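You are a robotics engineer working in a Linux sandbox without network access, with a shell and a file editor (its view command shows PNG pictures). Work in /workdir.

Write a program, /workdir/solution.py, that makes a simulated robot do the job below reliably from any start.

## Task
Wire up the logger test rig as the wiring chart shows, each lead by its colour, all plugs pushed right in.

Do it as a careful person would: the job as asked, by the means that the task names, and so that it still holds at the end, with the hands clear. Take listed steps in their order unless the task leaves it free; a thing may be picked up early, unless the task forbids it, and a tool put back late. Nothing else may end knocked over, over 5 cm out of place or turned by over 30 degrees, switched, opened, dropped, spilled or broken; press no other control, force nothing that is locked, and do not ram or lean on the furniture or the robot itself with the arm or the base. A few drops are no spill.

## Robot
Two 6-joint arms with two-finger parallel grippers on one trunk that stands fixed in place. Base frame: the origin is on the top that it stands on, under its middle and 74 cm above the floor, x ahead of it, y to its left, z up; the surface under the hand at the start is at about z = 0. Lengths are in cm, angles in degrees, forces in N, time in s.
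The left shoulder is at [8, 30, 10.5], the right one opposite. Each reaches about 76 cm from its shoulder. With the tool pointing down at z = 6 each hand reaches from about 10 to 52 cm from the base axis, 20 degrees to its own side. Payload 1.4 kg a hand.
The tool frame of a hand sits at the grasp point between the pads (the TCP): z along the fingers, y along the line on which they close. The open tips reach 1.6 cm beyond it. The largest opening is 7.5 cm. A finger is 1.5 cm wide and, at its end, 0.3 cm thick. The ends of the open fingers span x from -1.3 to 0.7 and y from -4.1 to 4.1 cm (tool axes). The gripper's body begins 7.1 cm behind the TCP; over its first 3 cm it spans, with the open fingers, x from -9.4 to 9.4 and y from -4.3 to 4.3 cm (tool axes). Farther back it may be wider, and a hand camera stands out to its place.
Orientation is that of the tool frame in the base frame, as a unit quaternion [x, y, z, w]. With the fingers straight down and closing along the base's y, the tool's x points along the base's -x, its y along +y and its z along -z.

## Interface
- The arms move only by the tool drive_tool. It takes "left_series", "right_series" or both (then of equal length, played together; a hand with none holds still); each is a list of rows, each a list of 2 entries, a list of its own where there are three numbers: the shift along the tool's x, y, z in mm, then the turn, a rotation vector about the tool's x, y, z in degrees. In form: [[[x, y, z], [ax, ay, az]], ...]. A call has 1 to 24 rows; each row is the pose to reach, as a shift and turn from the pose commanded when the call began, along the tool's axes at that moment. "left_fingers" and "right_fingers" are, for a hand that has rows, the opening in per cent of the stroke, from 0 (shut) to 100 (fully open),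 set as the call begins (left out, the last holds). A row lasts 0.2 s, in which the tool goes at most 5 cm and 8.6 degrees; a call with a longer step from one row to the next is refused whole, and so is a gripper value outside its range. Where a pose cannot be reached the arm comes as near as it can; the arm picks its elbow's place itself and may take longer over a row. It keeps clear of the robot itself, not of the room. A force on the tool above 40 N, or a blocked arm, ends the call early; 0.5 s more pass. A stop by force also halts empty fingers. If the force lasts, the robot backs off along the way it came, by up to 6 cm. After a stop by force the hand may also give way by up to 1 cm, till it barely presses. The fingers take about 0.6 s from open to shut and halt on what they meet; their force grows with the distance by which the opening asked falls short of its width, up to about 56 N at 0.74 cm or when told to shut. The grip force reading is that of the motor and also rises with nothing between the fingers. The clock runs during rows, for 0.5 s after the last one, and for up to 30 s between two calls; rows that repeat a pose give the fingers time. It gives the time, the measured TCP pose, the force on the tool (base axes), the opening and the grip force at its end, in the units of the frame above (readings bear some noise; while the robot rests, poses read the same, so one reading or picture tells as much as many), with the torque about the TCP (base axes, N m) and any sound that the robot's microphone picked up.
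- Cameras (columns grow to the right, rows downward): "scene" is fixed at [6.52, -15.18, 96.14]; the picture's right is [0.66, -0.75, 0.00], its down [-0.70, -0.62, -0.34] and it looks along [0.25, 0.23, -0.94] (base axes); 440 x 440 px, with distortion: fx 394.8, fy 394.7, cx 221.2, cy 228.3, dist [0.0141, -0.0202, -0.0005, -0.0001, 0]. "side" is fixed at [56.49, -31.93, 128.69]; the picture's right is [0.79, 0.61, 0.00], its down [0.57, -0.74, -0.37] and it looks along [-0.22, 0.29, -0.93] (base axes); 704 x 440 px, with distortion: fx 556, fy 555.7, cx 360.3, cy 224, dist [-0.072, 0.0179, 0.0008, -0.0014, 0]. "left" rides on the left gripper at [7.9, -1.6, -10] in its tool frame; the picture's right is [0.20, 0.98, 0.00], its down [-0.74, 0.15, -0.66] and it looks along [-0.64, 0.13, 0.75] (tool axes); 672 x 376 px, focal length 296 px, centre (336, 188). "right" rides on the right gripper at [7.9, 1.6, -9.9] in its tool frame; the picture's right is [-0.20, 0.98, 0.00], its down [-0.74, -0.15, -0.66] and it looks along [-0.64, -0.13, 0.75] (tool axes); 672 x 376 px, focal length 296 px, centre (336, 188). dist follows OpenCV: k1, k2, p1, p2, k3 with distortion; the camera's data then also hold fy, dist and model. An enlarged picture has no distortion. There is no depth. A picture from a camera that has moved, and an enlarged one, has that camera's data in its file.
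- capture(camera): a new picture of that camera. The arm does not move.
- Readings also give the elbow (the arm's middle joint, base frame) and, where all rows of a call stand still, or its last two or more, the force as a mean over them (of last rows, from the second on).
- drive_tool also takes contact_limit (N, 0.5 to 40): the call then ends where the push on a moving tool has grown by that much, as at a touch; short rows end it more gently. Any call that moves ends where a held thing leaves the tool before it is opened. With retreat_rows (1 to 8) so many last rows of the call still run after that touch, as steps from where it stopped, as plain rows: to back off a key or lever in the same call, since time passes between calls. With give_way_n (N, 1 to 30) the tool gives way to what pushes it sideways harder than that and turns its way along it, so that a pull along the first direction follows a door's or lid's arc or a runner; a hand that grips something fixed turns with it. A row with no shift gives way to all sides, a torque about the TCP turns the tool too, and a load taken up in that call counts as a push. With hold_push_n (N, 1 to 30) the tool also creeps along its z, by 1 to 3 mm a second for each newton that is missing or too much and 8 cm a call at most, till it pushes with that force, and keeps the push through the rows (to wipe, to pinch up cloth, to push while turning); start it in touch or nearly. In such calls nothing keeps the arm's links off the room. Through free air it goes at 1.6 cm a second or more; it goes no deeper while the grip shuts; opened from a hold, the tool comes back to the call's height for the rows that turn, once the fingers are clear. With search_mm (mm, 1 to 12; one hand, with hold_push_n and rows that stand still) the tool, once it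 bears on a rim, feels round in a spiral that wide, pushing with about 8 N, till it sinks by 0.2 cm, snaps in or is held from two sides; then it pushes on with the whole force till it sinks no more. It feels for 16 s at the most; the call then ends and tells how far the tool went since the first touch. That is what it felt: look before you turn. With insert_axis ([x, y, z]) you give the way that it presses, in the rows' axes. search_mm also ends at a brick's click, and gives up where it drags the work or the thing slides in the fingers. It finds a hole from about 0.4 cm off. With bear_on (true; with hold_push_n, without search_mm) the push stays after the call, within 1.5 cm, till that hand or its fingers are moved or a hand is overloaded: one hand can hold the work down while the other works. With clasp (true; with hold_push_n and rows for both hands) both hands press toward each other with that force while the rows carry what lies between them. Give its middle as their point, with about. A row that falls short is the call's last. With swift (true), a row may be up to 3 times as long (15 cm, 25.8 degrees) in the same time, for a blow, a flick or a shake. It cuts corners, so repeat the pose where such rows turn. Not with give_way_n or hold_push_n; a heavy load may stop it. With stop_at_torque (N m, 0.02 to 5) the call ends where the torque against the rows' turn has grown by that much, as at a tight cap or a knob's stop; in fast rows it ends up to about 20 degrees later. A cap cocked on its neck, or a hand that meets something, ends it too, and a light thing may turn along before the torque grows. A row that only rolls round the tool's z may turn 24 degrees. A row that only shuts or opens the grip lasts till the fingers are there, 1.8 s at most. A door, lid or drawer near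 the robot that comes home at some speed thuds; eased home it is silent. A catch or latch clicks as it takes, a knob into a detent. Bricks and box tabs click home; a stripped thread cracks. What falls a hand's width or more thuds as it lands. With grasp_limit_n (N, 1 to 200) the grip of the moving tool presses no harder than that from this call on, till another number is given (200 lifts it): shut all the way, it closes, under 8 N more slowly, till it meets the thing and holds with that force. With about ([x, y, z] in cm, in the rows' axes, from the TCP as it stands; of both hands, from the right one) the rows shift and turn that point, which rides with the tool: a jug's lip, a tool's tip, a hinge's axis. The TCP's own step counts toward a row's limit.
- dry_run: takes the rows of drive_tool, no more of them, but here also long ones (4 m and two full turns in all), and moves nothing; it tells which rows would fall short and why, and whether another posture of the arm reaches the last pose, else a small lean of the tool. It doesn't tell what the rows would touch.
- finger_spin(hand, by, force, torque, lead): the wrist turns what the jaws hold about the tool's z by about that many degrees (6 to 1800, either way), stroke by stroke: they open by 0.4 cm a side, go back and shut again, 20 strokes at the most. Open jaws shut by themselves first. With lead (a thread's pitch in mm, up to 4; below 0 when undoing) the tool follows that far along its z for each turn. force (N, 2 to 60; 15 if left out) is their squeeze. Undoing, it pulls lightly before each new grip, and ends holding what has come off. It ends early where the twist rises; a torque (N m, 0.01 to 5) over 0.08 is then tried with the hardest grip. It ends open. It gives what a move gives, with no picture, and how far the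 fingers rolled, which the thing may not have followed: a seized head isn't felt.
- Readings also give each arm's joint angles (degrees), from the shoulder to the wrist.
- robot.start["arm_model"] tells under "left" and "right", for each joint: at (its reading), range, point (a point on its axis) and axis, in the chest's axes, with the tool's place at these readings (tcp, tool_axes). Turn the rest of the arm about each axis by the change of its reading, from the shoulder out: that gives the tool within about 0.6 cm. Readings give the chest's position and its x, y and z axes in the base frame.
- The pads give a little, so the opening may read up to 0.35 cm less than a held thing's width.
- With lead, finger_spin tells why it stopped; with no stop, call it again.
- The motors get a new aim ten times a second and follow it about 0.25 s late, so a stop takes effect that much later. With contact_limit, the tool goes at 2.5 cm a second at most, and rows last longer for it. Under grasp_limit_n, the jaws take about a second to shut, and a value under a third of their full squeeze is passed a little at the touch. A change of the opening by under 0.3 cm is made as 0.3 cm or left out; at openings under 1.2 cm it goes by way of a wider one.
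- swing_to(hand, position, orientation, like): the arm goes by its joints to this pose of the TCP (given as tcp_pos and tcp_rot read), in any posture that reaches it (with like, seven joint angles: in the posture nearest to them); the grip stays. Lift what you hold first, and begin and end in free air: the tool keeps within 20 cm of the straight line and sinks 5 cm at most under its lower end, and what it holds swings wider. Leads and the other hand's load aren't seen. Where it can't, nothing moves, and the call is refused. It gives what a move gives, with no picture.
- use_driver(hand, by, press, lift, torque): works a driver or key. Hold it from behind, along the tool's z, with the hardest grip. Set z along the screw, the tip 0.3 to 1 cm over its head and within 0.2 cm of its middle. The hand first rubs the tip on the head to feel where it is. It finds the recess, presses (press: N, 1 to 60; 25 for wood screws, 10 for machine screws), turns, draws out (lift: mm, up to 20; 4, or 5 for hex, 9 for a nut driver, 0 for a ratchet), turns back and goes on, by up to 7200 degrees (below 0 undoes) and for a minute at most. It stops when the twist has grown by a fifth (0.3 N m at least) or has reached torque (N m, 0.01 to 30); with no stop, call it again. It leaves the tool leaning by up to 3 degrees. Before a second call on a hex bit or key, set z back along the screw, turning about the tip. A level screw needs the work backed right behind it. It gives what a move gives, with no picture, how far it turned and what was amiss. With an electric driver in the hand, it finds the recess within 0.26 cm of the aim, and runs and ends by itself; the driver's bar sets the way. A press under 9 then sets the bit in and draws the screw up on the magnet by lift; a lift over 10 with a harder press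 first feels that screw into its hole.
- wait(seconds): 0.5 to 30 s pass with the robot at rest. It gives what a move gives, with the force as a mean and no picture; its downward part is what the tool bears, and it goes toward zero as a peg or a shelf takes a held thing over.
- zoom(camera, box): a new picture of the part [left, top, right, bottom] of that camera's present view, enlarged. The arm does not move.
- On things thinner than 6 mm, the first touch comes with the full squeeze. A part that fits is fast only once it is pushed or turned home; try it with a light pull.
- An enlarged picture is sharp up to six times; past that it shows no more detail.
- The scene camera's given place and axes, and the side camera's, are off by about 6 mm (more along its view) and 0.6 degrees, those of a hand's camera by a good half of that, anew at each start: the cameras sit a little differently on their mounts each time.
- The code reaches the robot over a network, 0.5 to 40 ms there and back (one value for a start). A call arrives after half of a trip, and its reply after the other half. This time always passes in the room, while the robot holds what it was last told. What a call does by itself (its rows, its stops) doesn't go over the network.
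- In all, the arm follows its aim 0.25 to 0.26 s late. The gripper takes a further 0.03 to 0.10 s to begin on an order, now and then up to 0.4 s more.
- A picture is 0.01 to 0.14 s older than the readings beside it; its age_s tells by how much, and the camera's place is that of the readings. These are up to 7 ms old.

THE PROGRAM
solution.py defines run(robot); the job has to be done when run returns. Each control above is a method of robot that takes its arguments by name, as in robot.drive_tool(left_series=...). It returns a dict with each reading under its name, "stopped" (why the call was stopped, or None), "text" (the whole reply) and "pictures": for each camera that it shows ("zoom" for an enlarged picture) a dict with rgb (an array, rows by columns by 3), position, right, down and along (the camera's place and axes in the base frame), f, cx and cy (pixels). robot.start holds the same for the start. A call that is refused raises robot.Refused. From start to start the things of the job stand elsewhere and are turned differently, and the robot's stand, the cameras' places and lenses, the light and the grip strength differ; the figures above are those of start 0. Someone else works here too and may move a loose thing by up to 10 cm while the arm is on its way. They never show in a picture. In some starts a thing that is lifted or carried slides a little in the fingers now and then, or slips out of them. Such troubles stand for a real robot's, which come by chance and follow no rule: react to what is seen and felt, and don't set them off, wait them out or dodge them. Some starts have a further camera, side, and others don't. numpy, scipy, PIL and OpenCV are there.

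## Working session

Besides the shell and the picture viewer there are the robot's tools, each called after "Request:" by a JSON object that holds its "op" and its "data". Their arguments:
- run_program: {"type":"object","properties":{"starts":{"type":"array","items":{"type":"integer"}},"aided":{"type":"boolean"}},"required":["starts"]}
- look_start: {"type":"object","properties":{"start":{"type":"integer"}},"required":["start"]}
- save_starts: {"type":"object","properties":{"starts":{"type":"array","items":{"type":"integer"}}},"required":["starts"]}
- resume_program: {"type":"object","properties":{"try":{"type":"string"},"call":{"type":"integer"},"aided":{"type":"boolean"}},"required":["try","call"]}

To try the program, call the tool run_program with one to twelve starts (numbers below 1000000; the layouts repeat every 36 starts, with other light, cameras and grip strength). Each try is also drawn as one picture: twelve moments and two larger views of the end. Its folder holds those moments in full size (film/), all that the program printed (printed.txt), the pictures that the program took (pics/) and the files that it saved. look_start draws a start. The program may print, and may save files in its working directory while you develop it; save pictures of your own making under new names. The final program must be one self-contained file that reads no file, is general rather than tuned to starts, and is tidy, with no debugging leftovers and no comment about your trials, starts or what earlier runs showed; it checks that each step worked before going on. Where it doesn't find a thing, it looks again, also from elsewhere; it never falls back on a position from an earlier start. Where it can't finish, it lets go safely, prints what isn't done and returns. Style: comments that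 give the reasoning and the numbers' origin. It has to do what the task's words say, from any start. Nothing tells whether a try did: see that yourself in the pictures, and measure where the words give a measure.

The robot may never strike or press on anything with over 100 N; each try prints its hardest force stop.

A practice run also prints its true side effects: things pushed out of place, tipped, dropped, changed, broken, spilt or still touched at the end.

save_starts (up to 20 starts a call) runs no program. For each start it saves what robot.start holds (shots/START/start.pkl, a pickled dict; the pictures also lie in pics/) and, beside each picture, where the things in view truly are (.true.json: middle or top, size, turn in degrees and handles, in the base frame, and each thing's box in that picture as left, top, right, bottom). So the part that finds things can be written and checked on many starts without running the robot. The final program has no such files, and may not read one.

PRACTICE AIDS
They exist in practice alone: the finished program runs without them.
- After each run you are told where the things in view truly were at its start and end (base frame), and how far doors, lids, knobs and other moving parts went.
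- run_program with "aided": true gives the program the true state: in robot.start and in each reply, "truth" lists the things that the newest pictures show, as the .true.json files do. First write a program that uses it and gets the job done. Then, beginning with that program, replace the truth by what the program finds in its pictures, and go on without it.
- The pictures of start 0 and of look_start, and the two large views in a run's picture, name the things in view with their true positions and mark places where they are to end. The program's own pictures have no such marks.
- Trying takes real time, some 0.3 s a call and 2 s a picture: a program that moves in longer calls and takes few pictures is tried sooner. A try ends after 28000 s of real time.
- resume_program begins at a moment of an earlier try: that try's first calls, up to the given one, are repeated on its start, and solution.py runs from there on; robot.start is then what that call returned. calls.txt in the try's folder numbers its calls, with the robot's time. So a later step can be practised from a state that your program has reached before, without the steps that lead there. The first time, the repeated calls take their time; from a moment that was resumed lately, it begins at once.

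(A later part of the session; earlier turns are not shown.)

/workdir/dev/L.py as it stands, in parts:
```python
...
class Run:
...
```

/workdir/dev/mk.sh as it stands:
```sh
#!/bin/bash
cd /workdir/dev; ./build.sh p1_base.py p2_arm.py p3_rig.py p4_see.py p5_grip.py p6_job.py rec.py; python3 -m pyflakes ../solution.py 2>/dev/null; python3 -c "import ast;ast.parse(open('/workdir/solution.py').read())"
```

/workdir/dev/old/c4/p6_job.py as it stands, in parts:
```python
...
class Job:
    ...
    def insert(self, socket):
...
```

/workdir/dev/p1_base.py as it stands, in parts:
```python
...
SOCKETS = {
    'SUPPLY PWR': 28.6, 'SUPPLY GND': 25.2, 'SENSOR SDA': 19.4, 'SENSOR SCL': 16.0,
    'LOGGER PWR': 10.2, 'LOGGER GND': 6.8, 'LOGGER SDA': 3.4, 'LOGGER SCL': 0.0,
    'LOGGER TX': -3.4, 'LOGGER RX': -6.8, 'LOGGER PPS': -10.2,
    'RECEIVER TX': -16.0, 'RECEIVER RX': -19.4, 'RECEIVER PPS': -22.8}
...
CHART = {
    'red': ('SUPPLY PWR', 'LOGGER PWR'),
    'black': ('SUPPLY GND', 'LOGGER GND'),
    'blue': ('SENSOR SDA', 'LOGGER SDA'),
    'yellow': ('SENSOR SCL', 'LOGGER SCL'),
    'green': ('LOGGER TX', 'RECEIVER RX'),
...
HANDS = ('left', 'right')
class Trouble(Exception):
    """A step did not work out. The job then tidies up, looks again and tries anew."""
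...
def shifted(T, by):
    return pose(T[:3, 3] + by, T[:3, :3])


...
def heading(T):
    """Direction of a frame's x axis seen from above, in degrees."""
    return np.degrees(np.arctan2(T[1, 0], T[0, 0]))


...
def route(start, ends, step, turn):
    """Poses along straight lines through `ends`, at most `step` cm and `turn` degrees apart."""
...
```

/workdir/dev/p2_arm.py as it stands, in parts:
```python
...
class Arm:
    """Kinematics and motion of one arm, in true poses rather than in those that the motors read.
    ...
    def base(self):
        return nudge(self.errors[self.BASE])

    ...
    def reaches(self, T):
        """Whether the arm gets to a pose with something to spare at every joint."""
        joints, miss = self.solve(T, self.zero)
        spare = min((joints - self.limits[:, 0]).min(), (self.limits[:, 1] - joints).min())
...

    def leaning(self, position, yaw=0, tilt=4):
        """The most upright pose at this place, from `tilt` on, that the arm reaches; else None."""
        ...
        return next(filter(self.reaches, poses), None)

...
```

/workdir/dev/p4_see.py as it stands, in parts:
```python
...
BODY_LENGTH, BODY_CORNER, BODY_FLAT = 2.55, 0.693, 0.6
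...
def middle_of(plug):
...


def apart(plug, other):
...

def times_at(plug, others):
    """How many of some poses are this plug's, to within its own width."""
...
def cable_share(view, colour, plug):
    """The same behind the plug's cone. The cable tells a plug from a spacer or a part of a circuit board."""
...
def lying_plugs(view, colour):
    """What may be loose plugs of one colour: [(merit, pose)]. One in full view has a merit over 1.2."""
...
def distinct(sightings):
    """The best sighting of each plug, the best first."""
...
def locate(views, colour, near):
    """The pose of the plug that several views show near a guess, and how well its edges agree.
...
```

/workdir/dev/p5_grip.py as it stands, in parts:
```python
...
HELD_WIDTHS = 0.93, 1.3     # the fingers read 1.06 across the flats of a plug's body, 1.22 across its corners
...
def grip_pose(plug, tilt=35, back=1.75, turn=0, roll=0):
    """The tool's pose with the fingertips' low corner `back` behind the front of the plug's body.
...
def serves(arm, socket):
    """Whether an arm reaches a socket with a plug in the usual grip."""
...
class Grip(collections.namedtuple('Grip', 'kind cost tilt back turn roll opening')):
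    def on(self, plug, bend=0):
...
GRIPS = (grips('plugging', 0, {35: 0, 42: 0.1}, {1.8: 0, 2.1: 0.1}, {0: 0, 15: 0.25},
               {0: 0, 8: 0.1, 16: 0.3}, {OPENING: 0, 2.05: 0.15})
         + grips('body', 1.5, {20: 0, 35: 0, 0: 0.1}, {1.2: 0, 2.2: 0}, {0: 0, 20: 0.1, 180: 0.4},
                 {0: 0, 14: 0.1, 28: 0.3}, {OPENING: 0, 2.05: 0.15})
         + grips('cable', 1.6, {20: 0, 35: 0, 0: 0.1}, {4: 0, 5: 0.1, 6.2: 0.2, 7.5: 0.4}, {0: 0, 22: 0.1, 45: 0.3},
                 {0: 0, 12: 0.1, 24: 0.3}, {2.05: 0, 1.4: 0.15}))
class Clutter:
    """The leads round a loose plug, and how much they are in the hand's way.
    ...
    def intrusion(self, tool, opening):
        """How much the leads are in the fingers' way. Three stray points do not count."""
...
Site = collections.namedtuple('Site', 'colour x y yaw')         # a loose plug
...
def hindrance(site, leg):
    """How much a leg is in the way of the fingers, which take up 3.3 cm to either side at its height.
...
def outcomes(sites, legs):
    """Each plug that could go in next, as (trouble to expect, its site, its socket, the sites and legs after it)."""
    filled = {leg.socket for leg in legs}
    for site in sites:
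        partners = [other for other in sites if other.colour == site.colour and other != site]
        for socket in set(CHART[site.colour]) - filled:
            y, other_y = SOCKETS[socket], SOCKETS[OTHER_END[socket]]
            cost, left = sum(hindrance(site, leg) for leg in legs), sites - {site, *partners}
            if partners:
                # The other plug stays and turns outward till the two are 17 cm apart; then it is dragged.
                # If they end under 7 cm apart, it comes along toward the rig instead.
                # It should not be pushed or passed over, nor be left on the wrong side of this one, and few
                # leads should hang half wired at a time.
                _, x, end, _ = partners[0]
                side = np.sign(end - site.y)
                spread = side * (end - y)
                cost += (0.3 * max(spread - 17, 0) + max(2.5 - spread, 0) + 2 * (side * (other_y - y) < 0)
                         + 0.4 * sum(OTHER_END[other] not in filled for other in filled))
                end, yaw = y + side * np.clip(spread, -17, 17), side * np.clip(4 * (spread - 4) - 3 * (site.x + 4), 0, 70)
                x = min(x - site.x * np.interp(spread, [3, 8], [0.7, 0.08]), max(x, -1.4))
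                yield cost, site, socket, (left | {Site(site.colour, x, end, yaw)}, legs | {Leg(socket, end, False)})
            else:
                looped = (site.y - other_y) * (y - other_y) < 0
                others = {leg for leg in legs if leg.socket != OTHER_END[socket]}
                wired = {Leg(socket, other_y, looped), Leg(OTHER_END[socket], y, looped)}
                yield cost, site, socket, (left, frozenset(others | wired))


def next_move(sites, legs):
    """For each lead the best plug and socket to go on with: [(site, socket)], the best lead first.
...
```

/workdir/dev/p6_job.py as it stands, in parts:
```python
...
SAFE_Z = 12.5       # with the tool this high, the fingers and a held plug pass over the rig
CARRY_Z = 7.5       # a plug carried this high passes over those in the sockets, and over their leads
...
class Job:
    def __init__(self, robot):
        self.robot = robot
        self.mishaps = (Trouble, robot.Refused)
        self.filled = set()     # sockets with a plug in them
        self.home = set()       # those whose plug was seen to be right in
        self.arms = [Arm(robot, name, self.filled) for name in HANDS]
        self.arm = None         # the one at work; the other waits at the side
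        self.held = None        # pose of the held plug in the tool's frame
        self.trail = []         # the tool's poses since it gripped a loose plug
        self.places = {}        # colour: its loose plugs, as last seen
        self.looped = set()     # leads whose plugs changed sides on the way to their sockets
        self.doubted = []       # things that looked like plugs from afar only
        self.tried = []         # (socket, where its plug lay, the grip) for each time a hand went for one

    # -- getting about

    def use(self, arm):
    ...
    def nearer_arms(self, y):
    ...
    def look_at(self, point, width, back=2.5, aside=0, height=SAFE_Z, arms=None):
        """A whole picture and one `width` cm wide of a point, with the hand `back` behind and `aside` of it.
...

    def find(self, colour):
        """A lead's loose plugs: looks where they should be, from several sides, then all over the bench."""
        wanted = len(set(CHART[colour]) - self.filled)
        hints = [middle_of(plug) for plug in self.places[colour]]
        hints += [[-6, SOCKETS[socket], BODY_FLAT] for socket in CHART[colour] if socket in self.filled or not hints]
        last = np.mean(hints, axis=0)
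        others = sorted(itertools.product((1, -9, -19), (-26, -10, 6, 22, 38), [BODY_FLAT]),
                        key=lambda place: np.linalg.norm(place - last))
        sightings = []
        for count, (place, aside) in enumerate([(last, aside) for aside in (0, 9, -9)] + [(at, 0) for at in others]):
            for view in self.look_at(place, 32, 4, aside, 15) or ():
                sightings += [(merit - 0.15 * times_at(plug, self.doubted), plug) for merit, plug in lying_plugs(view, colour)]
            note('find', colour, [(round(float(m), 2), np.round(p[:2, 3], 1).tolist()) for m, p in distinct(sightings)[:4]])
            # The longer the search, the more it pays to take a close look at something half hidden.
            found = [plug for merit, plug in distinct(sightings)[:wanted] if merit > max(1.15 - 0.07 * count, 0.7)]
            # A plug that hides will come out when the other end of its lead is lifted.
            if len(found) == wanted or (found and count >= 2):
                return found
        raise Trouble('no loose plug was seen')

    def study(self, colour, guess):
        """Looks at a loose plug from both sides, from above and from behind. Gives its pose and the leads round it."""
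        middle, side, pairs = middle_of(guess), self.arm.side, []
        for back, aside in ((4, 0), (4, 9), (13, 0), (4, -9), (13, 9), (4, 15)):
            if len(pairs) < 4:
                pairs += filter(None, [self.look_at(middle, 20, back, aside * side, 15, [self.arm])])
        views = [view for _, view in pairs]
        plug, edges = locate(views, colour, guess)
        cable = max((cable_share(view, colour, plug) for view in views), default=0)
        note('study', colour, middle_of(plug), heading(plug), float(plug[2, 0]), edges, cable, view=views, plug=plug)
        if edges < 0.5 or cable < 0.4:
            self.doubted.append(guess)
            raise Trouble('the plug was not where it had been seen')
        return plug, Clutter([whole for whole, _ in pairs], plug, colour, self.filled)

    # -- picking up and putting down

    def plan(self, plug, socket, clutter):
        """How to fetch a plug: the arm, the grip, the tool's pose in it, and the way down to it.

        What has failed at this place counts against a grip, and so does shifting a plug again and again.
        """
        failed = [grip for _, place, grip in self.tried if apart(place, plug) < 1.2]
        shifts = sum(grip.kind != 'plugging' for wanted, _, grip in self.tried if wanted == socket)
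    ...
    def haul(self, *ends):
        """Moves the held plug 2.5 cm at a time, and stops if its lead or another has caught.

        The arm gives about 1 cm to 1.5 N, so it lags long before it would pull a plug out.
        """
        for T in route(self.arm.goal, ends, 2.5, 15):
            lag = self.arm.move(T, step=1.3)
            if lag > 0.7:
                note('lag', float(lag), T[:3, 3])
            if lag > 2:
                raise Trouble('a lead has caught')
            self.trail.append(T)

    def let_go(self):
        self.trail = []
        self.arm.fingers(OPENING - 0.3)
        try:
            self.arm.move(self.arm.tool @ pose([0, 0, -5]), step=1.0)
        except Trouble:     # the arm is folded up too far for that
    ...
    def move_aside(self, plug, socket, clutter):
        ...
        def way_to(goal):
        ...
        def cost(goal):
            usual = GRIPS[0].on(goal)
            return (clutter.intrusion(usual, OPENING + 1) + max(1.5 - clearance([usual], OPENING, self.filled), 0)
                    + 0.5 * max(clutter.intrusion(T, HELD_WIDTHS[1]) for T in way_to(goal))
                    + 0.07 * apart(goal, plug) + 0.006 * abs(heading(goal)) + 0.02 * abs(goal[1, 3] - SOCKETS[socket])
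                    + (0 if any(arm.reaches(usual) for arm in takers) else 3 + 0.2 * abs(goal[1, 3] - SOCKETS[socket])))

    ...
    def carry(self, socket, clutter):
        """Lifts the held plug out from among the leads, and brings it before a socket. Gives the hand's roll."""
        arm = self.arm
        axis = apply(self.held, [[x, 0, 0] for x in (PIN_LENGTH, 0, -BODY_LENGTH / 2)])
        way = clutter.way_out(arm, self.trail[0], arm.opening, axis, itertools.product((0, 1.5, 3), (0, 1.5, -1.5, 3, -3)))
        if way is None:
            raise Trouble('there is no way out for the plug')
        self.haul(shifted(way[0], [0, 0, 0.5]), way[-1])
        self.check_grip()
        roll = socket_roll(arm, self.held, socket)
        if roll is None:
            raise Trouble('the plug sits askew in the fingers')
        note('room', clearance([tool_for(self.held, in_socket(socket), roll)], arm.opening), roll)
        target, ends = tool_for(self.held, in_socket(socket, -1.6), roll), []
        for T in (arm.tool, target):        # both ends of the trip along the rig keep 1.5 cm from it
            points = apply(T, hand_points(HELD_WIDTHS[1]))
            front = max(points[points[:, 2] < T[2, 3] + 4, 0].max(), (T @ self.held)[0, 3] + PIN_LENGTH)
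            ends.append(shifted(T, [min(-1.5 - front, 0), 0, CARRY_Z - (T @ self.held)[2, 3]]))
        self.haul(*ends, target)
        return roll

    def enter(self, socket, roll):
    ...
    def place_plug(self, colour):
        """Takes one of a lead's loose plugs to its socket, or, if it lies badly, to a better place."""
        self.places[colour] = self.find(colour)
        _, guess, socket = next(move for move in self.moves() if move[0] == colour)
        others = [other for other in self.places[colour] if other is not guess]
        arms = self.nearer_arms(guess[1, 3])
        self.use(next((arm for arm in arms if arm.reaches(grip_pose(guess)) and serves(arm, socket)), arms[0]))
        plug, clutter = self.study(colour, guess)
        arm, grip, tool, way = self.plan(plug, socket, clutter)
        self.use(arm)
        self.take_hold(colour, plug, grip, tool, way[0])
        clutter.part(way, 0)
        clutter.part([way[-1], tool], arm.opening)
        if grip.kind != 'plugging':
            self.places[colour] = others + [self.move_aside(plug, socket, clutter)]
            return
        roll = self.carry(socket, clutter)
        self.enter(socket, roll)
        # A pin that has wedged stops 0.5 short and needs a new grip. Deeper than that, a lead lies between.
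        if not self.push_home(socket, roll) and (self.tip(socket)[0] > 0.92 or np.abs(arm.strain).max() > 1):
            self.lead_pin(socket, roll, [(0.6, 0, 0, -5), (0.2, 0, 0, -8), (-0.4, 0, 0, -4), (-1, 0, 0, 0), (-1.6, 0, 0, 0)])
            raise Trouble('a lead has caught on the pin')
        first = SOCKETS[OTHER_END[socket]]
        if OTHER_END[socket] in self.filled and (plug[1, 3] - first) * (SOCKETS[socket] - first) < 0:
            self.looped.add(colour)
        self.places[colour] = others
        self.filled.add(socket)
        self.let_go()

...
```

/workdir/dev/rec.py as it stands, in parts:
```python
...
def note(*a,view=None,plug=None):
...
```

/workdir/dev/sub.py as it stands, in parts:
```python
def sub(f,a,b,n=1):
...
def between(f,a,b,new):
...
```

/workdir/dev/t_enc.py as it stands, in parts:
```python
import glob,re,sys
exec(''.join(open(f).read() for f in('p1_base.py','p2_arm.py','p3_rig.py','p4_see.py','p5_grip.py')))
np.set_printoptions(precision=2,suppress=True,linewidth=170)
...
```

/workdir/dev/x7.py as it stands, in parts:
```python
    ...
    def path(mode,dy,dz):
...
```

```bash
cd /workdir/dev; cat t_ord.py; for r in 029_start53 029_start43 029_start58; do echo $r; grep -E " (study|plan) " ../runs/$r/notes.txt | sed -e 's/  */ /g; s/\[ /[/g' | awk '$2=="study"{s=$3" "$4" "$5" "$7} $2=="plan"{print $1,s,$3,$4,$6,$(NF-1)}' | head -15; done; grep places ../runs/029_start{53,43,58}/notes.txt | cut -c1-400
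```

```text
from L import *
def note(*a,**k): pass
P0={'red': [[-8.0, 22.0], [-8.0, 18.0]], 'black': [[-4.0, 6.0], [-4.0, 2.0]], 'blue': [[-5.0, 28.0], [-5.0, 32.0]], 'yellow': [[-7.0, 14.0], [-8.0, 11.0]], 'green': [[-6.0, -22.0], [-7.0, -26.0]], 'orange': [[-8.0, -3.0], [-7.0, -7.0]], 'white': [[-5.0, -12.0], [-7.0, -16.0]]}
P17={'red': [[-10.0, 25.0], [-10.0, 22.0]], 'black': [[-9.0, 6.0], [-9.0, 9.0]], 'blue': [[7.0, 38.0], [7.0, 34.0]], 'yellow': [[-5.0, 17.0], [-5.0, 13.0]], 'green': [[-8.0, -20.0], [-6.0, -24.0]], 'orange': [[-5.0, -4.0], [-5.0, -0.0]], 'white': [[-5.0, -13.0], [-6.0, -9.0]]}
for P in (P0,P17):
    st=frozenset(Site(c,x,y,0) for c,v in P.items() for x,y in v),frozenset(); tot=0
    while st[0]:
        t=time.time(); site,so=next_move(*st)[0]
        c,_,_,st=[o for o in outcomes(*st) if o[1]==site and o[2]==so][0]; tot+=c
        print('%s%.0f>%.0f(%.1f,t%.0f)'%(site.colour[:3],site.y,SOCKETS[so],c,time.time()-t),end=' ')
    print(tot)
print(len(GRIPS))
029_start53
46 orange [-6.75 -3.92 -5.00 LOGGER RX plugging 0.00
99 green [-8.7 -20.55 23.52 LOGGER TX plugging 0.00
159 green [-6.7 -23.1 -53.78 RECEIVER RX plugging 0.00
207 white [-5.94 -12.99 ] RECEIVER PPS plugging 0.00
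259 white [-6.89 -9.16 20.89 LOGGER PPS plugging 0.19
306 orange [-4.54 0.75 4.23 RECEIVER TX plugging 0.00
363 black [-10.35 8.26 60.00 SUPPLY GND cable 1.80
395 red [-10.87 21.32 15.79 LOGGER PWR plugging 0.00
452 red [-10.77 24.51 52.92 SUPPLY PWR plugging 0.00
510 black [-8.13 6.91 69.10 SUPPLY GND plugging 0.00
596 black [-15.1 0.28 158.37 LOGGER GND plugging 0.00
658 yellow [-5.9 17.34 -1.81 SENSOR SCL plugging 1.85
713 yellow [-6.07 13.28 1.88 LOGGER SCL plugging 1.45
756 yellow [-5.7 12.9 -3.16 LOGGER SCL plugging 0.95
793 yellow [-5.61 12.84 -2.52 LOGGER SCL cable 1.90
029_start43
47 orange [-5.89 -8.8 4.05 LOGGER RX plugging 0.30
107 orange [-5.52 -12.66 -6.83 RECEIVER TX plugging 0.00
156 blue [-15.52 20.44 -4.18 SENSOR SDA plugging 0.45
208 white [-5.4 -19.04 1.83 LOGGER PPS plugging 0.00
264 black [-5.55 -0.6 -9.50 LOGGER GND plugging 0.45
317 red [-13.48 16.38 -14.37 SUPPLY PWR plugging 0.10
375 red [-14.19 12.98 -63.05 LOGGER PWR plugging 0.00
429 yellow [-4.37 10.12 34.94 SENSOR SCL cable 2.40
462 black [-6.4 -4.43 -14.24 SUPPLY GND plugging 0.10
524 green [-14.48 -18.98 -3.55 RECEIVER RX plugging 2.02
588 green [-7.89 -26.29 -37.95 LOGGER TX plugging 0.00
798 yellow [-3.34 14.61 32.18 SENSOR SCL plugging 0.30
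853 yellow [-3.18 8.72 ] LOGGER SCL cable 3.78
885 yellow [-2.65 8.42 -40.81 LOGGER SCL cable 4.92
917 yellow [-2.71 8.25 -42.98 LOGGER SCL cable 4.28
029_start58
47 black [-8.52 3.04 -0.49 LOGGER GND plugging 0.30
103 white [-6.57 -18.65 -2.10 RECEIVER PPS plugging 0.09
157 white [-6.22 -14.74 18.29 LOGGER PPS plugging 0.00
207 red [-6.03 14.97 -15.17 LOGGER PWR plugging 0.10
262 blue [-11.43 20.77 -2.66 LOGGER SDA plugging 0.00
320 red [-4.93 18.47 14.25 SUPPLY PWR plugging 0.00
373 blue [-10.98 23.45 59.63 SENSOR SDA plugging 1.55
423 yellow [-6.01 11.31 0.85 SENSOR SCL plugging 2.25
452 yellow [-6.31 9.09 ] SENSOR SCL plugging 1.88
511 black [-6.27 -2.99 -40.18 SUPPLY GND plugging 0.00
570 yellow [-3.61 6.05 ] LOGGER SCL cable 3.04
602 yellow [-3.71 5.55 ] LOGGER SCL cable 3.00
632 yellow [-3.8 5.27 -17.29 LOGGER SCL plugging 3.05
701 orange [-9.86 -11.12 1.24 RECEIVER TX plugging 2.02
755 orange [-9.43 -7.2 36.42 LOGGER RX plugging 0.00
../runs/029_start53/notes.txt:31 places {'red': [[-10.0, 22.0], [-10.0, 25.0]], 'black': [[-9.0, 7.0], [-9.0, 9.0]], 'blue': [[7.0, 38.0], [7.0, 34.0]], 'yellow': [[-5.0, 17.0], [-5.0, 13.0]], 'green': [[-8.0, -20.0], [-6.0, -24.0]], 'orange': [[-5.0, -0.0], [-5.0, -4.0]], 'white': [[-5.0, -13.0], [-6.0, -9.0]]}
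../runs/029_start43/notes.txt:31 places {'red': [[-13.0, 12.0], [-12.0, 16.0]], 'black': [[-4.0, -1.0], [-5.0, -5.0]], 'blue': [[-14.0, 24.0], [-14.0, 20.0]], 'yellow': [[-5.0, 4.0], [-6.0, 8.0]], 'green': [[-13.0, -23.0], [-13.0, -19.0]], 'orange': [[-4.0, -13.0], [-5.0, -9.0]], 'white': [[-4.0, -19.0], [-4.0, -23.0]]}
../runs/029_start58/notes.txt:31 places {'red': [[-4.0, 18.0], [-5.0, 15.0]], 'black': [[-7.0, -1.0], [-7.0, 3.0]], 'blue': [[-10.0, 25.0], [-10.0, 21.0]], 'yellow': [[-5.0, 11.0], [-5.0, 7.0]], 'green': [[-9.0, -22.0], [-8.0, -26.0]], 'orange': [[-9.0, -7.0], [-9.0, -11.0]], 'white': [[-5.0, -15.0], [-5.0, -19.0]]}
```

```bash
cd /workdir/dev; cat > t_ord2.py <<'E'
import glob,sys,time,ast
src=''.join(open(f).read() for f in('p1_base.py','p2_arm.py','p3_rig.py','p4_see.py','p5_grip.py'))
A="cost, left = sum(hindrance(site, leg) for leg in legs), sites - {site, *partners}"
assert A in src
src=src.replace(A,A+"; cost=cost*(1+cost/CV)").replace('[:12])','[:BW])')
exec(src)
Ps={}
for d in sorted(glob.glob('../runs/02[5-9]_start*')):
    for l in open(d+'/notes.txt'):
        if ' places ' in l: Ps[int(d.split('start')[1])%36]=ast.literal_eval(l.split('places')[1].strip())
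for k in map(int,sys.argv[1:]):
  P=Ps[k]
  for CV,BW in ((1e9,12),(4,12),(4,40)):
    st=frozenset(Site(c,x,y,0) for c,v in P.items() for x,y in v),frozenset(); tot=0; hs=[]; t=time.time(); o=''
    while st[0]:
        site,so=next_move(*st)[0]; h=sum(hindrance(site,g) for g in st[1]); hs.append(h)
        c,_,_,st=[o for o in outcomes(*st) if o[1]==site and o[2]==so][0]; tot+=c
        if SOCKETS[so]>-1: o+='%s%.0f>%.0f(%.0f) '%(site.colour[:3],site.y,SOCKETS[so],h)
    print(k,CV,BW,'tot %.1f sum %.1f max %.1f t%.0f'%(tot,sum(hs),max(hs),time.time()-t),o)
E
python3 t_ord2.py 7 17 22
```

```text
7 1000000000.0 12 tot 18.0 sum 10.0 max 5.6 t3 blu20>19(0) red16>29(0) red12>10(0) yel8>16(0) bla-1>7(0) bla-5>25(0) yel4>0(1) blu24>3(6) 
7 4 12 tot 28.8 sum 12.4 max 3.9 t3 blu20>19(0) red16>29(0) red12>10(0) yel8>16(0) yel4>0(0) blu24>3(4) bla-1>7(4) bla-5>25(1) 
7 4 40 tot 27.2 sum 11.2 max 3.9 t7 blu20>19(0) red16>29(0) red12>10(0) yel8>16(0) yel4>0(0) blu24>3(4) bla-1>7(4) bla-5>25(0) 
17 1000000000.0 12 tot 13.2 sum 6.5 max 5.1 t3 bla9>25(0) bla8>7(0) yel17>16(0) yel13>0(0) blu34>19(0) blu36>3(0) red25>29(0) red22>10(5) 
17 4 12 tot 17.6 sum 6.6 max 2.8 t3 red22>10(0) red25>29(0) bla9>25(0) bla8>7(3) yel17>16(0) yel13>0(3) blu34>19(0) blu36>3(0) 
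17 4 40 tot 17.2 sum 6.6 max 2.8 t7 red22>10(0) red25>29(0) bla9>25(0) bla8>7(3) yel17>16(0) yel13>0(3) blu34>19(0) blu36>3(0) 
22 1000000000.0 12 tot 28.0 sum 21.4 max 5.5 t3 yel7>0(0) yel11>16(0) bla3>7(4) blu21>3(0) red18>29(1) red15>10(5) blu20>19(2) bla-1>25(2) 
22 4 12 tot 47.5 sum 20.3 max 5.5 t3 blu21>3(0) bla3>25(2) red18>29(0) yel11>16(0) yel7>0(1) bla8>7(1) red15>10(5) blu20>19(4) 
22 4 40 tot 47.5 sum 20.3 max 5.5 t8 blu21>3(0) bla3>25(2) red18>29(0) yel11>16(0) yel7>0(1) bla8>7(1) red15>10(5) blu20>19(4) 
```

```bash
cd /workdir/dev; cat > t_far.py <<'E'
from L import *
for name in ('029_start43','029_start53'):
    R=Run(name); arms=[]
    for h in HANDS:
        d=[v for k,v in sorted(R.D['views'].items()) if v['hand']==h][-1]; a=Arm(R.rb,h,set()); a.errors=d['errors']; arms.append(a)
    print(name,arms[0].base[:3,3])
    def ok(a,p,back,aside):
        pos=[min(p[0]-back,-3.5),p[1]+aside,15]; return a.leaning(pos,tilt=int(np.clip(1.6*(p[0]-pos[0]),4,30))) is not None
    for x in (1,-9,-19,-24,-29,-34):
        print(x,' '.join('%d:%s'%(y,''.join(('%d'%sum(ok(a,(x,y),b,s*a.side) for b,s in ((4, 0), (4, 9), (13, 0), (4, -9), (13, 9), (4, 15))))+('+' if ok(a,(x,y),4,0) else '-') for a in arms)) for y in (-42,-26,-10,6,22,38,54)))
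E
python3 t_far.py
```

```text
029_start43 [-45.96 -11.78  -0.46]
1 -42:0-6+ -26:4-6+ -10:6+6+ 6:6+3- 22:6+0- 38:6+0- 54:4+0-
-9 -42:1-6+ -26:5+6+ -10:6+6+ 6:6+3- 22:6+0- 38:6+0- 54:5+0-
-19 -42:1-6+ -26:4+6+ -10:6+6+ 6:6+3- 22:6+0- 38:6+0- 54:4+0-
-24 -42:0-4+ -26:3-5+ -10:6+6+ 6:4+2- 22:4+0- 38:6+0- 54:3+0-
-29 -42:0-4+ -26:2-4+ -10:5+5+ 6:2+2- 22:2-0- 38:5+0- 54:2+0-
-34 -42:0-1- -26:2-2+ -10:2+3+ 6:1-1- 22:1-0- 38:3+0- 54:2+0-
029_start53 [-39.48   2.71  -0.43]
1 -42:0-6+ -26:1-6+ -10:5+6+ 6:6+6+ 22:6+3- 38:6+0- 54:6+0-
-9 -42:0-6+ -26:1-6+ -10:5+6+ 6:6+6+ 22:6+3- 38:6+0- 54:6+0-
-19 -42:0-5+ -26:0-4+ -10:3-5+ 6:6+6+ 22:4+2- 38:4+0- 54:6+0-
-24 -42:0-4+ -26:0-3- -10:2-3+ 6:5+4+ 22:1-1- 38:2-0- 54:4+0-
-29 -42:0-2- -26:0-0- -10:2-2+ 6:3+3+ 22:1-1- 38:1-0- 54:3+0-
-34 -42:0-2- -26:0-0- -10:2-1- 6:3+3+ 22:1-1- 38:1-0- 54:2+0-
```

```bash
cd /workdir/dev; mkdir -p old/c8; cp p*.py rec.py old/c8/; cat sub.py; cat > /tmp/ed.py <<'E'
import sys; sys.path.insert(0,'/workdir/dev')
from sub import *
f='p6_job.py'
sub(f,"""        self.tried = []         # (socket, where its plug lay, the grip) for each time a hand went for one
""","""        self.tried = []         # (socket, where its plug lay, the grip) for each time a hand went for one
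        self.snags = []         # where a held plug was meant to be when a lead held the hand back
""")
between(f,"    def find(self, colour):","    # -- picking up and putting down",'''    def find(self, colour):
        """A lead's loose plugs: looks where they should be, from several sides, then all over the bench."""
        wanted = len(set(CHART[colour]) - self.filled)
        hints = [middle_of(plug) for plug in self.places[colour] if not times_at(plug, self.doubted)]
        hints += [[-6, SOCKETS[socket], BODY_FLAT] for socket in CHART[colour] if socket in self.filled or not hints]
        last = np.mean(hints, axis=0)
        others = sorted(itertools.product((1, -9, -19, -28), (-40, -25, -10, 6, 22, 38), [BODY_FLAT]),
                        key=lambda place: np.linalg.norm(place - last))
        looks = [(last, aside) for aside in (0, 9, -9)] + [(place, 0) for place in others]

        def doubt(plug):
            """Far from where it should be, only a plug in full view is believed: spacers look much alike."""
            gap = np.linalg.norm(hints - middle_of(plug), axis=1).min()
            return 0.15 * times_at(plug, self.doubted) + np.interp(gap, [10, 18], [0, 0.35])

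        sightings = []
        for count, (place, aside) in enumerate(looks):
            for view in self.look_at(place, 32, 4, aside, 15) or ():
                sightings += [(merit - doubt(plug), plug) for merit, plug in lying_plugs(view, colour)]
            note('find', colour, [(round(float(m), 2), np.round(p[:2, 3], 1).tolist()) for m, p in distinct(sightings)[:4]])
            # The longer the search, the more it pays to take a close look at something half hidden.
            least = np.interp(count, [0, 2, len(looks) - 2, len(looks) - 1], [1.15, 1.0, 0.95, 0.5])
            found = [plug for merit, plug in distinct(sightings)[:wanted] if merit > least]
            # A plug that hides will come out when the other end of its lead is lifted.
            if len(found) == wanted or (found and count >= 2):
                return found
        raise Trouble('no loose plug was seen')

    def study(self, colour, guess, arms):
        """Looks at a loose plug from both sides, from above and from behind. Gives its pose and the leads round it."""
        pairs = []
        for arm in arms:
            if len(pairs) < 3:
                seen = (self.look_at(middle_of(guess), 20, back, aside * arm.side, 15, [arm])
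                        for back, aside in ((4, 0), (4, 9), (13, 0), (4, -9), (13, 9), (4, 15)))
                pairs = max(pairs, list(itertools.islice(filter(None, seen), 4)), key=len)
        views = [view for _, view in pairs]
        plug, edges = locate(views, colour, guess)
        cable = max((cable_share(view, colour, plug) for view in views), default=0)
        note('study', colour, middle_of(plug), heading(plug), float(plug[2, 0]), edges, cable, view=views, plug=plug)
        if edges < 0.5 or cable < 0.4 or times_at(plug, map(in_socket, self.filled)):
            self.doubted.append(guess)
            raise Trouble('the plug was not where it had been seen')
        return plug, Clutter([whole for whole, _ in pairs], plug, colour, self.filled)

''')
sub(f,"""        arms = self.nearer_arms(guess[1, 3])
        self.use(next((arm for arm in arms if arm.reaches(grip_pose(guess)) and serves(arm, socket)), arms[0]))
        plug, clutter = self.study(colour, guess)
""","""        arms = sorted(self.nearer_arms(guess[1, 3]), key=lambda arm: not (arm.reaches(grip_pose(guess)) and serves(arm, socket)))
        plug, clutter = self.study(colour, guess, arms)
""")
sub(f,"""            if lag > 2:
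                raise Trouble('a lead has caught')
            self.trail.append(T)
""","""            if lag > 2:
                self.snags.append(T @ self.held)
                raise Trouble('a lead has caught')
            self.trail.append(T)

    def snagging(self, tools):
        \"\"\"How much a way with the held plug is like those on which a lead has caught: up to 1 for each.\"\"\"
        return sum(max(1 - min(apart(T @ self.held, snag) for T in tools) / 4, 0) for snag in self.snags)
""")
sub(f,"""                    + 0.5 * max(clutter.intrusion(T, HELD_WIDTHS[1]) for T in way_to(goal))
""","""                    + 0.5 * max(clutter.intrusion(T, HELD_WIDTHS[1]) for T in way) + 2 * self.snagging(way)
""")
sub(f,"""            usual = GRIPS[0].on(goal)
""","""            usual, way = GRIPS[0].on(goal), way_to(goal)
""")
sub(f,"""        self.haul(*ends, target)
        return roll
""","""        # A lead that has got round the fingers slides off them if they go high up and over the rig's front.
        high = [shifted(T, [3.5, 0, SAFE_Z - CARRY_Z]) for T in ends]
        ways = [[*ends, target]] + [[ends[0], *high, ends[1], target]] * all(map(arm.reaches, high))
        way = min(ways, key=lambda way: round(self.snagging(route(arm.goal, way, 2, 15))))
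        note('route', len(way), len(ways))
        self.haul(*way)
        return roll
""")
E
python3 /tmp/ed.py && ./mk.sh && echo ok
```

```text
def sub(f,a,b,n=1):
    s=open(f).read(); assert s.count(a)==n,(f,a,s.count(a)); open(f,'w').write(s.replace(a,b))
def between(f,a,b,new):
    s=open(f).read(); i=s.index(a); j=s.index(b,i); open(f,'w').write(s[:i]+new+s[j:])
ok
```

```bash
cd /workdir/dev; cat > /tmp/ed.py <<'E'
import sys; sys.path.insert(0,'/workdir/dev')
from sub import *
f='p6_job.py'
between(f,"        ways = [[*ends, target]] +","        return roll\n",'''        low_risk, high_risk = (self.snagging(route(first, [second], 1.5, 12)) for first, second in (ends, high))
        if low_risk > high_risk + 0.5 and all(map(arm.reaches, high)):
            note('high')
            ends[1:1] = high
        self.haul(*ends, target)
''')
E
python3 /tmp/ed.py && ./mk.sh && echo ok
```

```text
ok
```

Request:
{"op": "run_program", "data": {"starts": [43,53,17,58], "aided": true}}

```text
start 43: the program ran to its end; ended at 1244 s after 1196 calls; force stops 0; side effects: none; picture: runs/030_start43/film.png
truly, at the start (base frame, cm): red patch lead middle [22.3, 29.3, 0.3]; red patch plug middle [32.6, 28.2, 0.6], turned -104.0 degrees; red patch plug middle [31.6, 24.5, 0.6], turned -107.0 degrees; black patch lead middle [30.2, 11.2, 0.3]; black patch plug middle [40.8, 11.4, 0.6], turned -99.0 degrees; black patch plug middle [40.0, 7.4, 0.6], turned -104.0 degrees; blue patch lead middle [20.2, 34.3, 0.4]; blue patch plug middle [30.5, 36.2, 0.6], turned -89.0 degrees; blue patch plug middle [30.6, 32.3, 0.6], turned -94.0 degrees; yellow patch lead middle [29.4, 15.2, 0.3]; yellow patch plug middle [38.7, 19.6, 0.6], turned -77.0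 degrees; yellow patch plug middle [40.1, 15.8, 0.6], turned -81.0 degrees; green patch lead middle [21.7, -8.6, 0.3]; green patch plug middle [32.1, -7.1, 0.6], turned -93.0 degrees; green patch plug middle [31.9, -11.1, 0.6], turned -93.0 degrees; orange patch lead middle [30.5, 0.4, 0.3]
truly, at the end (base frame, cm): red patch lead middle [36.1, 31.8, 2.2]; red patch plug middle [44.7, 40.7, 4.6], turned -89.0 degrees; red patch plug middle [45.0, 22.3, 4.6], turned -89.0 degrees; black patch lead middle [37.8, 27.5, 3.5]; black patch plug middle [45.0, 18.9, 4.6], turned -89.0 degrees; black patch plug middle [44.8, 37.2, 4.6], turned -88.0 degrees; blue patch lead middle [36.8, 23.5, 2.9]; blue patch plug middle [45.1, 15.5, 4.6], turned -90.0 degrees; blue patch plug middle [44.8, 31.5, 4.6], turned -89.0 degrees; yellow patch lead middle [37.4, 22.4, 3.5]; yellow patch plug middle [44.9, 28.1, 4.6], turned 91.0 degrees; yellow patch plug middle [45.1, 12.1, 4.6], turned 90.0 degrees; green patch lead middle [36.0, 0.3, 2.8]; green patch plug middle [45.1, 8.7, 4.6], turned -89.0 degrees; green patch plug middle [45.4, -7.3, 4.6], turned -89.0 degrees; orange patch lead middle [35.4, 0.6, 2.4]
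All 14 plugs are right in.

start 53: the program ran to its end; ended at 1092 s after 1055 calls; force stops 1, the hardest at 95 N; side effects: none; picture: runs/030_start53/film.png
truly, at the start (base frame, cm): red patch lead middle [19.0, 18.0, 0.3]; red patch plug middle [28.7, 22.8, 0.6], turned -71.0 degrees; red patch plug middle [29.0, 19.3, 0.6], turned -73.0 degrees; black patch lead middle [20.9, 1.3, 0.3]; black patch plug middle [29.9, 6.8, 0.6], turned -65.0 degrees; black patch plug middle [30.6, 4.1, 0.6], turned -63.0 degrees; blue patch lead middle [34.8, 34.9, 0.3]; blue patch plug middle [45.1, 36.9, 0.6], turned -90.0 degrees; blue patch plug middle [45.1, 32.9, 0.6], turned -90.0 degrees; yellow patch lead middle [23.9, 13.4, 0.4]; yellow patch plug middle [34.1, 15.4, 0.6], turned -90.0 degrees; yellow patch plug middle [34.1, 11.4, 0.6], turned -90.0 degrees; green patch lead middle [23.9, -28.6, 0.3]; green patch plug middle [32.4, -22.4, 0.6], turned -65.0 degrees; green patch plug middle [34.1, -26.1, 0.6], turned -65.0 degrees; orange patch lead middle [23.8, -3.4, 0.3]
truly, at the end (base frame, cm): red patch lead middle [30.6, 15.1, 2.8]; red patch plug middle [38.4, 26.8, 4.6], turned -88.0 degrees; red patch plug middle [38.9, 8.4, 4.6], turned -88.0 degrees; black patch lead middle [35.4, 10.5, 4.2]; black patch plug middle [39.0, 5.0, 4.6], turned -87.0 degrees; black patch plug middle [38.5, 23.4, 4.6], turned -88.0 degrees; blue patch lead middle [30.3, 9.6, 3.8]; blue patch plug middle [39.1, 1.6, 4.6], turned -88.0 degrees; blue patch plug middle [38.7, 17.6, 4.6], turned -88.0 degrees; yellow patch lead middle [30.7, 5.8, 3.3]; yellow patch plug middle [39.2, -1.8, 4.6], turned -89.0 degrees; yellow patch plug middle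 [38.8, 14.2, 4.6], turned -88.0 degrees; green patch lead middle [30.3, -14.5, 2.9]; green patch plug middle [39.3, -5.2, 4.6], turned -88.0 degrees; green patch plug middle [39.8, -21.2, 4.6], turned -88.0 degrees; orange patch lead middle [35.3, -7.1, 4.1]
All 14 plugs are right in.

start 17: the program ran to its end; ended at 959 s after 918 calls; force stops 0; side effects: none; picture: runs/030_start17/film.png
truly, at the start (base frame, cm): red patch lead middle [19.0, 18.0, 0.3]; red patch plug middle [28.7, 22.8, 0.6], turned -71.0 degrees; red patch plug middle [29.0, 19.3, 0.6], turned -73.0 degrees; black patch lead middle [20.9, 1.3, 0.3]; black patch plug middle [29.9, 6.8, 0.6], turned -65.0 degrees; black patch plug middle [30.6, 4.1, 0.6], turned -63.0 degrees; blue patch lead middle [34.8, 34.9, 0.3]; blue patch plug middle [45.1, 36.9, 0.6], turned -90.0 degrees; blue patch plug middle [45.1, 32.9, 0.6], turned -90.0 degrees; yellow patch lead middle [23.9, 13.4, 0.4]; yellow patch plug middle [34.1, 15.4, 0.6], turned -90.0 degrees; yellow patch plug middle [34.1, 11.4, 0.6], turned -90.0 degrees; green patch lead middle [23.9, -28.6, 0.3]; green patch plug middle [32.4, -22.4, 0.6], turned -65.0 degrees; green patch plug middle [34.1, -26.1, 0.6], turned -65.0 degrees; orange patch lead middle [23.8, -3.4, 0.3]
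truly, at the end (base frame, cm): red patch lead middle [31.2, 14.6, 3.2]; red patch plug middle [38.4, 26.8, 4.6], turned -88.0 degrees; red patch plug middle [39.0, 8.4, 4.6], turned -88.0 degrees; black patch lead middle [35.4, 9.6, 4.3]; black patch plug middle [38.5, 23.4, 4.6], turned -87.0 degrees; black patch plug middle [39.0, 5.0, 4.6], turned -89.0 degrees; blue patch lead middle [30.5, 9.6, 3.9]; blue patch plug middle [39.1, 1.6, 4.6], turned -89.0 degrees; blue patch plug middle [38.7, 17.6, 4.6], turned -88.0 degrees; yellow patch lead middle [30.5, 7.7, 2.6]; yellow patch plug middle [38.8, 14.2, 4.6], turned -88.0 degrees; yellow patch plug middle [39.2, -1.7, 4.6], turned -90.0 degrees; green patch lead middle [30.3, -14.5, 2.9]; green patch plug middle [39.3, -5.2, 4.6], turned -88.0 degrees; green patch plug middle [39.8, -21.2, 4.6], turned -88.0 degrees; orange patch lead middle [36.0, -7.4, 4.5]
All 14 plugs are right in.

start 58: the program ran to its end; ended at 856 s after 860 calls; force stops 0; side effects: none; picture: runs/030_start58/film.png
truly, at the start (base frame, cm): red patch lead middle [28.7, 22.7, 0.3]; red patch plug middle [39.3, 23.6, 0.6], turned -103.0 degrees; red patch plug middle [38.4, 19.7, 0.6], turned -103.0 degrees; black patch lead middle [26.1, 5.5, 0.3]; black patch plug middle [36.4, 7.8, 0.6], turned -88.0 degrees; black patch plug middle [36.5, 3.8, 0.6], turned -88.0 degrees; blue patch lead middle [22.5, 27.5, 0.3]; blue patch plug middle [32.9, 29.4, 0.6], turned -91.0 degrees; blue patch plug middle [32.8, 25.4, 0.6], turned -91.0 degrees; yellow patch lead middle [28.4, 13.6, 0.3]; yellow patch plug middle [38.6, 16.2, 0.6], turned -87.0 degrees; yellow patch plug middle [38.8, 12.2, 0.6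], turned -87.0 degrees; green patch lead middle [25.9, -22.4, 0.3]; green patch plug middle [35.3, -17.7, 0.6], turned -74.0 degrees; green patch plug middle [36.3, -21.5, 0.6], turned -74.0 degrees; orange patch lead middle [25.3, -5.0, 0.3]
truly, at the end (base frame, cm): red patch lead middle [34.1, 24.4, 3.2]; red patch plug middle [42.7, 33.6, 4.6], turned -88.0 degrees; red patch plug middle [43.3, 15.3, 4.6], turned -88.0 degrees; black patch lead middle [35.4, 20.0, 3.0]; black patch plug middle [43.5, 11.8, 4.6], turned -88.0 degrees; black patch plug middle [42.8, 30.2, 4.6], turned -87.0 degrees; blue patch lead middle [34.3, 14.4, 2.9]; blue patch plug middle [43.0, 24.4, 4.6], turned -88.0 degrees; blue patch plug middle [43.6, 8.4, 4.6], turned -88.0 degrees; yellow patch lead middle [34.3, 13.5, 2.6]; yellow patch plug middle [43.1, 21.0, 4.6], turned -88.0 degrees; yellow patch plug middle [43.7, 5.1, 4.6], turned -89.0 degrees; green patch lead middle [35.4, -7.1, 3.7]; green patch plug middle [44.5, -14.3, 4.6], turned -88.0 degrees; green patch plug middle [43.9, 1.6, 4.6], turned -88.0 degrees; orange patch lead middle [34.3, -5.8, 2.6]
All 14 plugs are right in.
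```

```bash
cd /workdir/dev; ./sm.sh 030 30; grep -n -i "force" ../runs/030_start53/notes.txt | cut -c1-250; cat lg.py
```

```text
== 030_start17 All 14 plugs are right in.
370 plan SUPPLY GND right cable [35. 5. 0. 0. 2.05] 0 cost 1.77 2.59
378 aside [-14.82 6.77 0.6] 0.00 0.70
629 plan SENSOR SCL left cable [35. 6.2 0. -12. 2.05] 0 cost 1.90 3.20
637 aside [-8.91 18.83 0.6] -1.94 0.84
710 plan LOGGER SCL left plugging [42. 2.1 0. -8. 2.6] -2 cost 2.17 2.45
914 inspect RECEIVER RX 1.24 0.79 1.00
extra taps 0 snaps 14
== 030_start43 All 14 plugs are right in.
722 TROUBLE green the fingers did not close on the plug alone
740 plan LOGGER TX left plugging [35. 1.8 0. -8. 2.05] 0 cost 2.76 3.37
752 TROUBLE green the fingers did not close on the plug alone
770 plan LOGGER TX left body [20. 2.2 0. -28. 2.05] 0 cost 2.91 4.34
778 aside [-9.69 -19.19 0.6] -5.67 0.87
875 TROUBLE green stopped in row 2 (right hand): the held thing left the tool; the commanded pose is now the m
892 plan RECEIVER RX right plugging [35. 1.8 0. 8. 2.6] 0 cost 2.88 3.00
903 TROUBLE green the fingers did not close on the plug alone
920 plan RECEIVER RX right body [0. 1.2 -20. 28. 3.28] 0 cost 2.74 3.84
932 aside [-11.29 -23.61 0.6] 0.00 0.29
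1012 plan RECEIVER PPS right plugging [35. 2.1 0. 16. 2.05] 2 cost 3.24 3.75
1076 inspect LOGGER GND 1.23 0.78 0.99
1101 round 13
1108 inspect SUPPLY PWR 1.23 0.82 1.00
1148 round 13
extra taps 7 snaps 14
== 030_start53 All 14 plugs are right in.
367 plan SUPPLY GND right cable [35. 6.2 0. 0. 2.05] 0 cost 1.80 2.53
377 aside [-14.89 6.77 0.6] 0.00 0.70
687 TROUBLE yellow stopped in row 3 (left hand): the force on the tool passed its limit at 95 N (the readings 
779 lag 2.54 [-5.93 1.9 8.77]
779 TROUBLE yellow a lead has caught
798 plan LOGGER SCL left cable [35. 7.5 0. -12. 1.4] 0 cost 2.25 3.42
806 aside [-13.8 22.73 0.6] 0.00 0.77
810 TROUBLE yellow a pose was out of reach
1023 inspect LOGGER PWR 1.24 0.66 1.00
extra taps 1 snaps 14
== 030_start58 All 14 plugs are right in.
314 plan SENSOR SCL left plugging [35. 2.1 0. 16. 2.05] 0 cost 2.29 2.73
425 plan LOGGER SCL left cable [35. 6.2 0. 0. 1.4] 0 cost 2.80 5.56
436 aside [-7.16 0.47 0.6] 0.00 1.42
441 lag 1.97 [-12.37 0.51 2.32]
442 lag 1.98 [-12.37 0.51 1.87]
extra taps 0 snaps 14
197:687 TROUBLE yellow stopped in row 3 (left hand): the force on the tool passed its limit at 95 N (the readings are from after the stop); the commanded pose is now the measured one
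import pickle,sys,re
D=pickle.load(open(f'../runs/{sys.argv[1]}/log.pkl','rb')); lo,hi=(int(v) for v in sys.argv[2:4])
for i,(n,kw,r) in enumerate(D['log'],1):
    if not lo<=i<=hi: continue
    if not isinstance(r,dict): print(i,n,r); continue
    h='right' if 'right_series' in kw or kw.get('hand')=='right' or kw.get('camera')=='right' else 'left'
    rest=[l for l in r['text'].split('\n') if not re.match(r'(left|right)_|chest|time_s|(left|right) joints allow',l)]
    if n in('zoom','capture'): print(i,n,kw); continue
    print(i,n,h,len(kw.get(h+'_series',[])),{k:v for k,v in kw.items() if 'series' not in k and n!='swing_to'},r.get('time_s'),r.get(h+'_tcp_pos'),'w',r.get(h+'_width'),'F',r.get(h+'_mean force',r.get(h+'_force')),r.get(h+'_joint angles') if len(sys.argv)>4 else '',r['stopped'] or '',rest or '')
```

```bash
cd /workdir/dev; awk '$1>665 && $1<712' ../runs/030_start53/notes.txt | sed -e 's/  */ /g' | cut -c1-170; python3 lg.py 030_start53 680 692 j | cut -c1-330; echo; grep -h "force on" ../runs/028_start17/notes.txt | cut -c1-150; python3 L.py 030_start53 3 0.8 668,671,674,677,683,693
```

```text
672 study yellow [-5.9 17.34 0.57] -1.91 0.02 0.92 1.00
672 way 0.82 [0. 0. 0.] [-1.09 0.03 1. ]
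672 plan SENSOR SCL left plugging [42. 2.1 0. 8. 2.6] 0 cost 1.55 2.47
676 perch 0.94 1.00 [-0.06 0.02 0.04 0.4 0.34 0.16]
681 closed 1.20 [0.03 0.02 0. ] 0
681 way 0.60 [-1.48 0.05 0. ] [-1.09 0.03 1. ]
687 TROUBLE yellow stopped in row 3 (left hand): the force on the tool passed its limit at 95 N (the readings are from after the stop); the commanded pose is now the meas
692 find yellow [(1.53, [-9.6, 21.1]), (1.33, [-5.1, 13.5])]
704 study yellow [-6.35 13.32 0.57] 8.56 0.02 0.83 1.00
704 way 0.02 [0. 0. 0.] [-0.63 0.35 1. ]
704 plan SENSOR SCL left plugging [ 35. 1.8 0. -16. 2.05] 2 cost 1.32 1.70
708 perch 0.79 0.67 [-0.06 -0.02 -0.01 -0.08 0.42 -0.05]
711 closed 1.06 [ 0.12 -0.14 0.16] 0
711 way 0.03 [0. 0. 0.] [-0.63 0.35 1. ]
680 drive_tool left 5 {} 714.8 [32.17, 14.78, 2.13] w 2.6 F [-0.9, 0.6, 1.0] [42.8, -5.9, 0.0, 141.3, 12.8, 120.7, 29.4]  
681 drive_tool left 3 {'left_fingers': 0.0, 'grasp_limit_n': 200} 716.1 [32.14, 14.82, 2.07] w 1.2 F [0.17, 0.26, 1.29] [42.8, -5.9, 0.0, 141.5, 12.6, 120.7, 29.4]  
682 drive_tool left 3 {} 717.4 [30.64, 14.71, 2.53] w 1.2 F [0.8, -0.3, 0.0] [45.3, -8.9, 0.0, 142.4, 15.8, 121.6, 31.8]  
683 drive_tool left 3 {} 718.5 [28.96, 14.77, 4.04] w 1.2 F [0.8, 0.1, -1.1] [48.0, -13.4, 0.0, 141.8, 22.6, 122.8, 34.9]  
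684 drive_tool left 3 {} 719.6 [27.26, 14.73, 5.36] w 1.2 F [0.7, 0.2, -1.4] [51.5, -16.9, 0.0, 140.7, 29.3, 124.5, 38.6]  
685 drive_tool left 3 {} 720.8 [25.47, 14.76, 6.77] w 1.2 F [0.1, -0.3, -1.9] [55.3, -20.0, 0.0, 138.8, 37.2, 126.0, 43.3]  
686 drive_tool left 3 {} 721.9 [24.18, 14.64, 8.35] w 1.2 F [1.2, -0.2, -1.9] [58.8, -22.3, 0.0, 136.6, 43.5, 127.7, 47.6]  
687 drive_tool left 3 {} 723.1 [22.92, 14.92, 9.64] w 0.0 F [-0.1, 1.0, -0.4] [62.7, -23.7, 0.0, 134.5, 50.2, 130.5, 52.3] stopped in row 3 (left hand): the force on the tool passed its limit at 95 N (the readings are from after the stop); the commanded pose is now the measured one ['stops so far: 1, the hardest at 95 N', 'stopp
688 drive_tool left 3 {'left_fingers': 30.66666666666667, 'grasp_limit_n': 200} 724.4 [22.89, 14.91, 9.62] w 2.3 F [0.02, -0.07, 0.03] [62.7, -23.7, 0.0, 134.5, 50.2, 130.3, 52.1]  ['stops so far: 1, the hardest at 95 N']
689 drive_tool left 7 {} 726.3 [19.23, 14.45, 13.0] w 2.3 F [0.6, 0.5, -1.2] [73.0, -23.5, 0.0, 125.7, 68.0, 131.9, 65.5]  ['stops so far: 1, the hardest at 95 N']
690 drive_tool left 8 {'left_fingers': 100.0, 'grasp_limit_n': 200} 728.5 [29.68, 12.94, 15.23] w 7.5 F [-0.5, 0.2, -1.3] [31.8, 6.8, 0.0, 90.5, 76.4, 91.1, 32.1]  ['stops so far: 1, the hardest at 95 N']
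691 capture {'camera': 'left'}
692 zoom {'camera': 'left', 'box': [153, 0, 502, 195]}

775 closed 1.81 the force on the too [-0.02  0.03  0.15] 0
```

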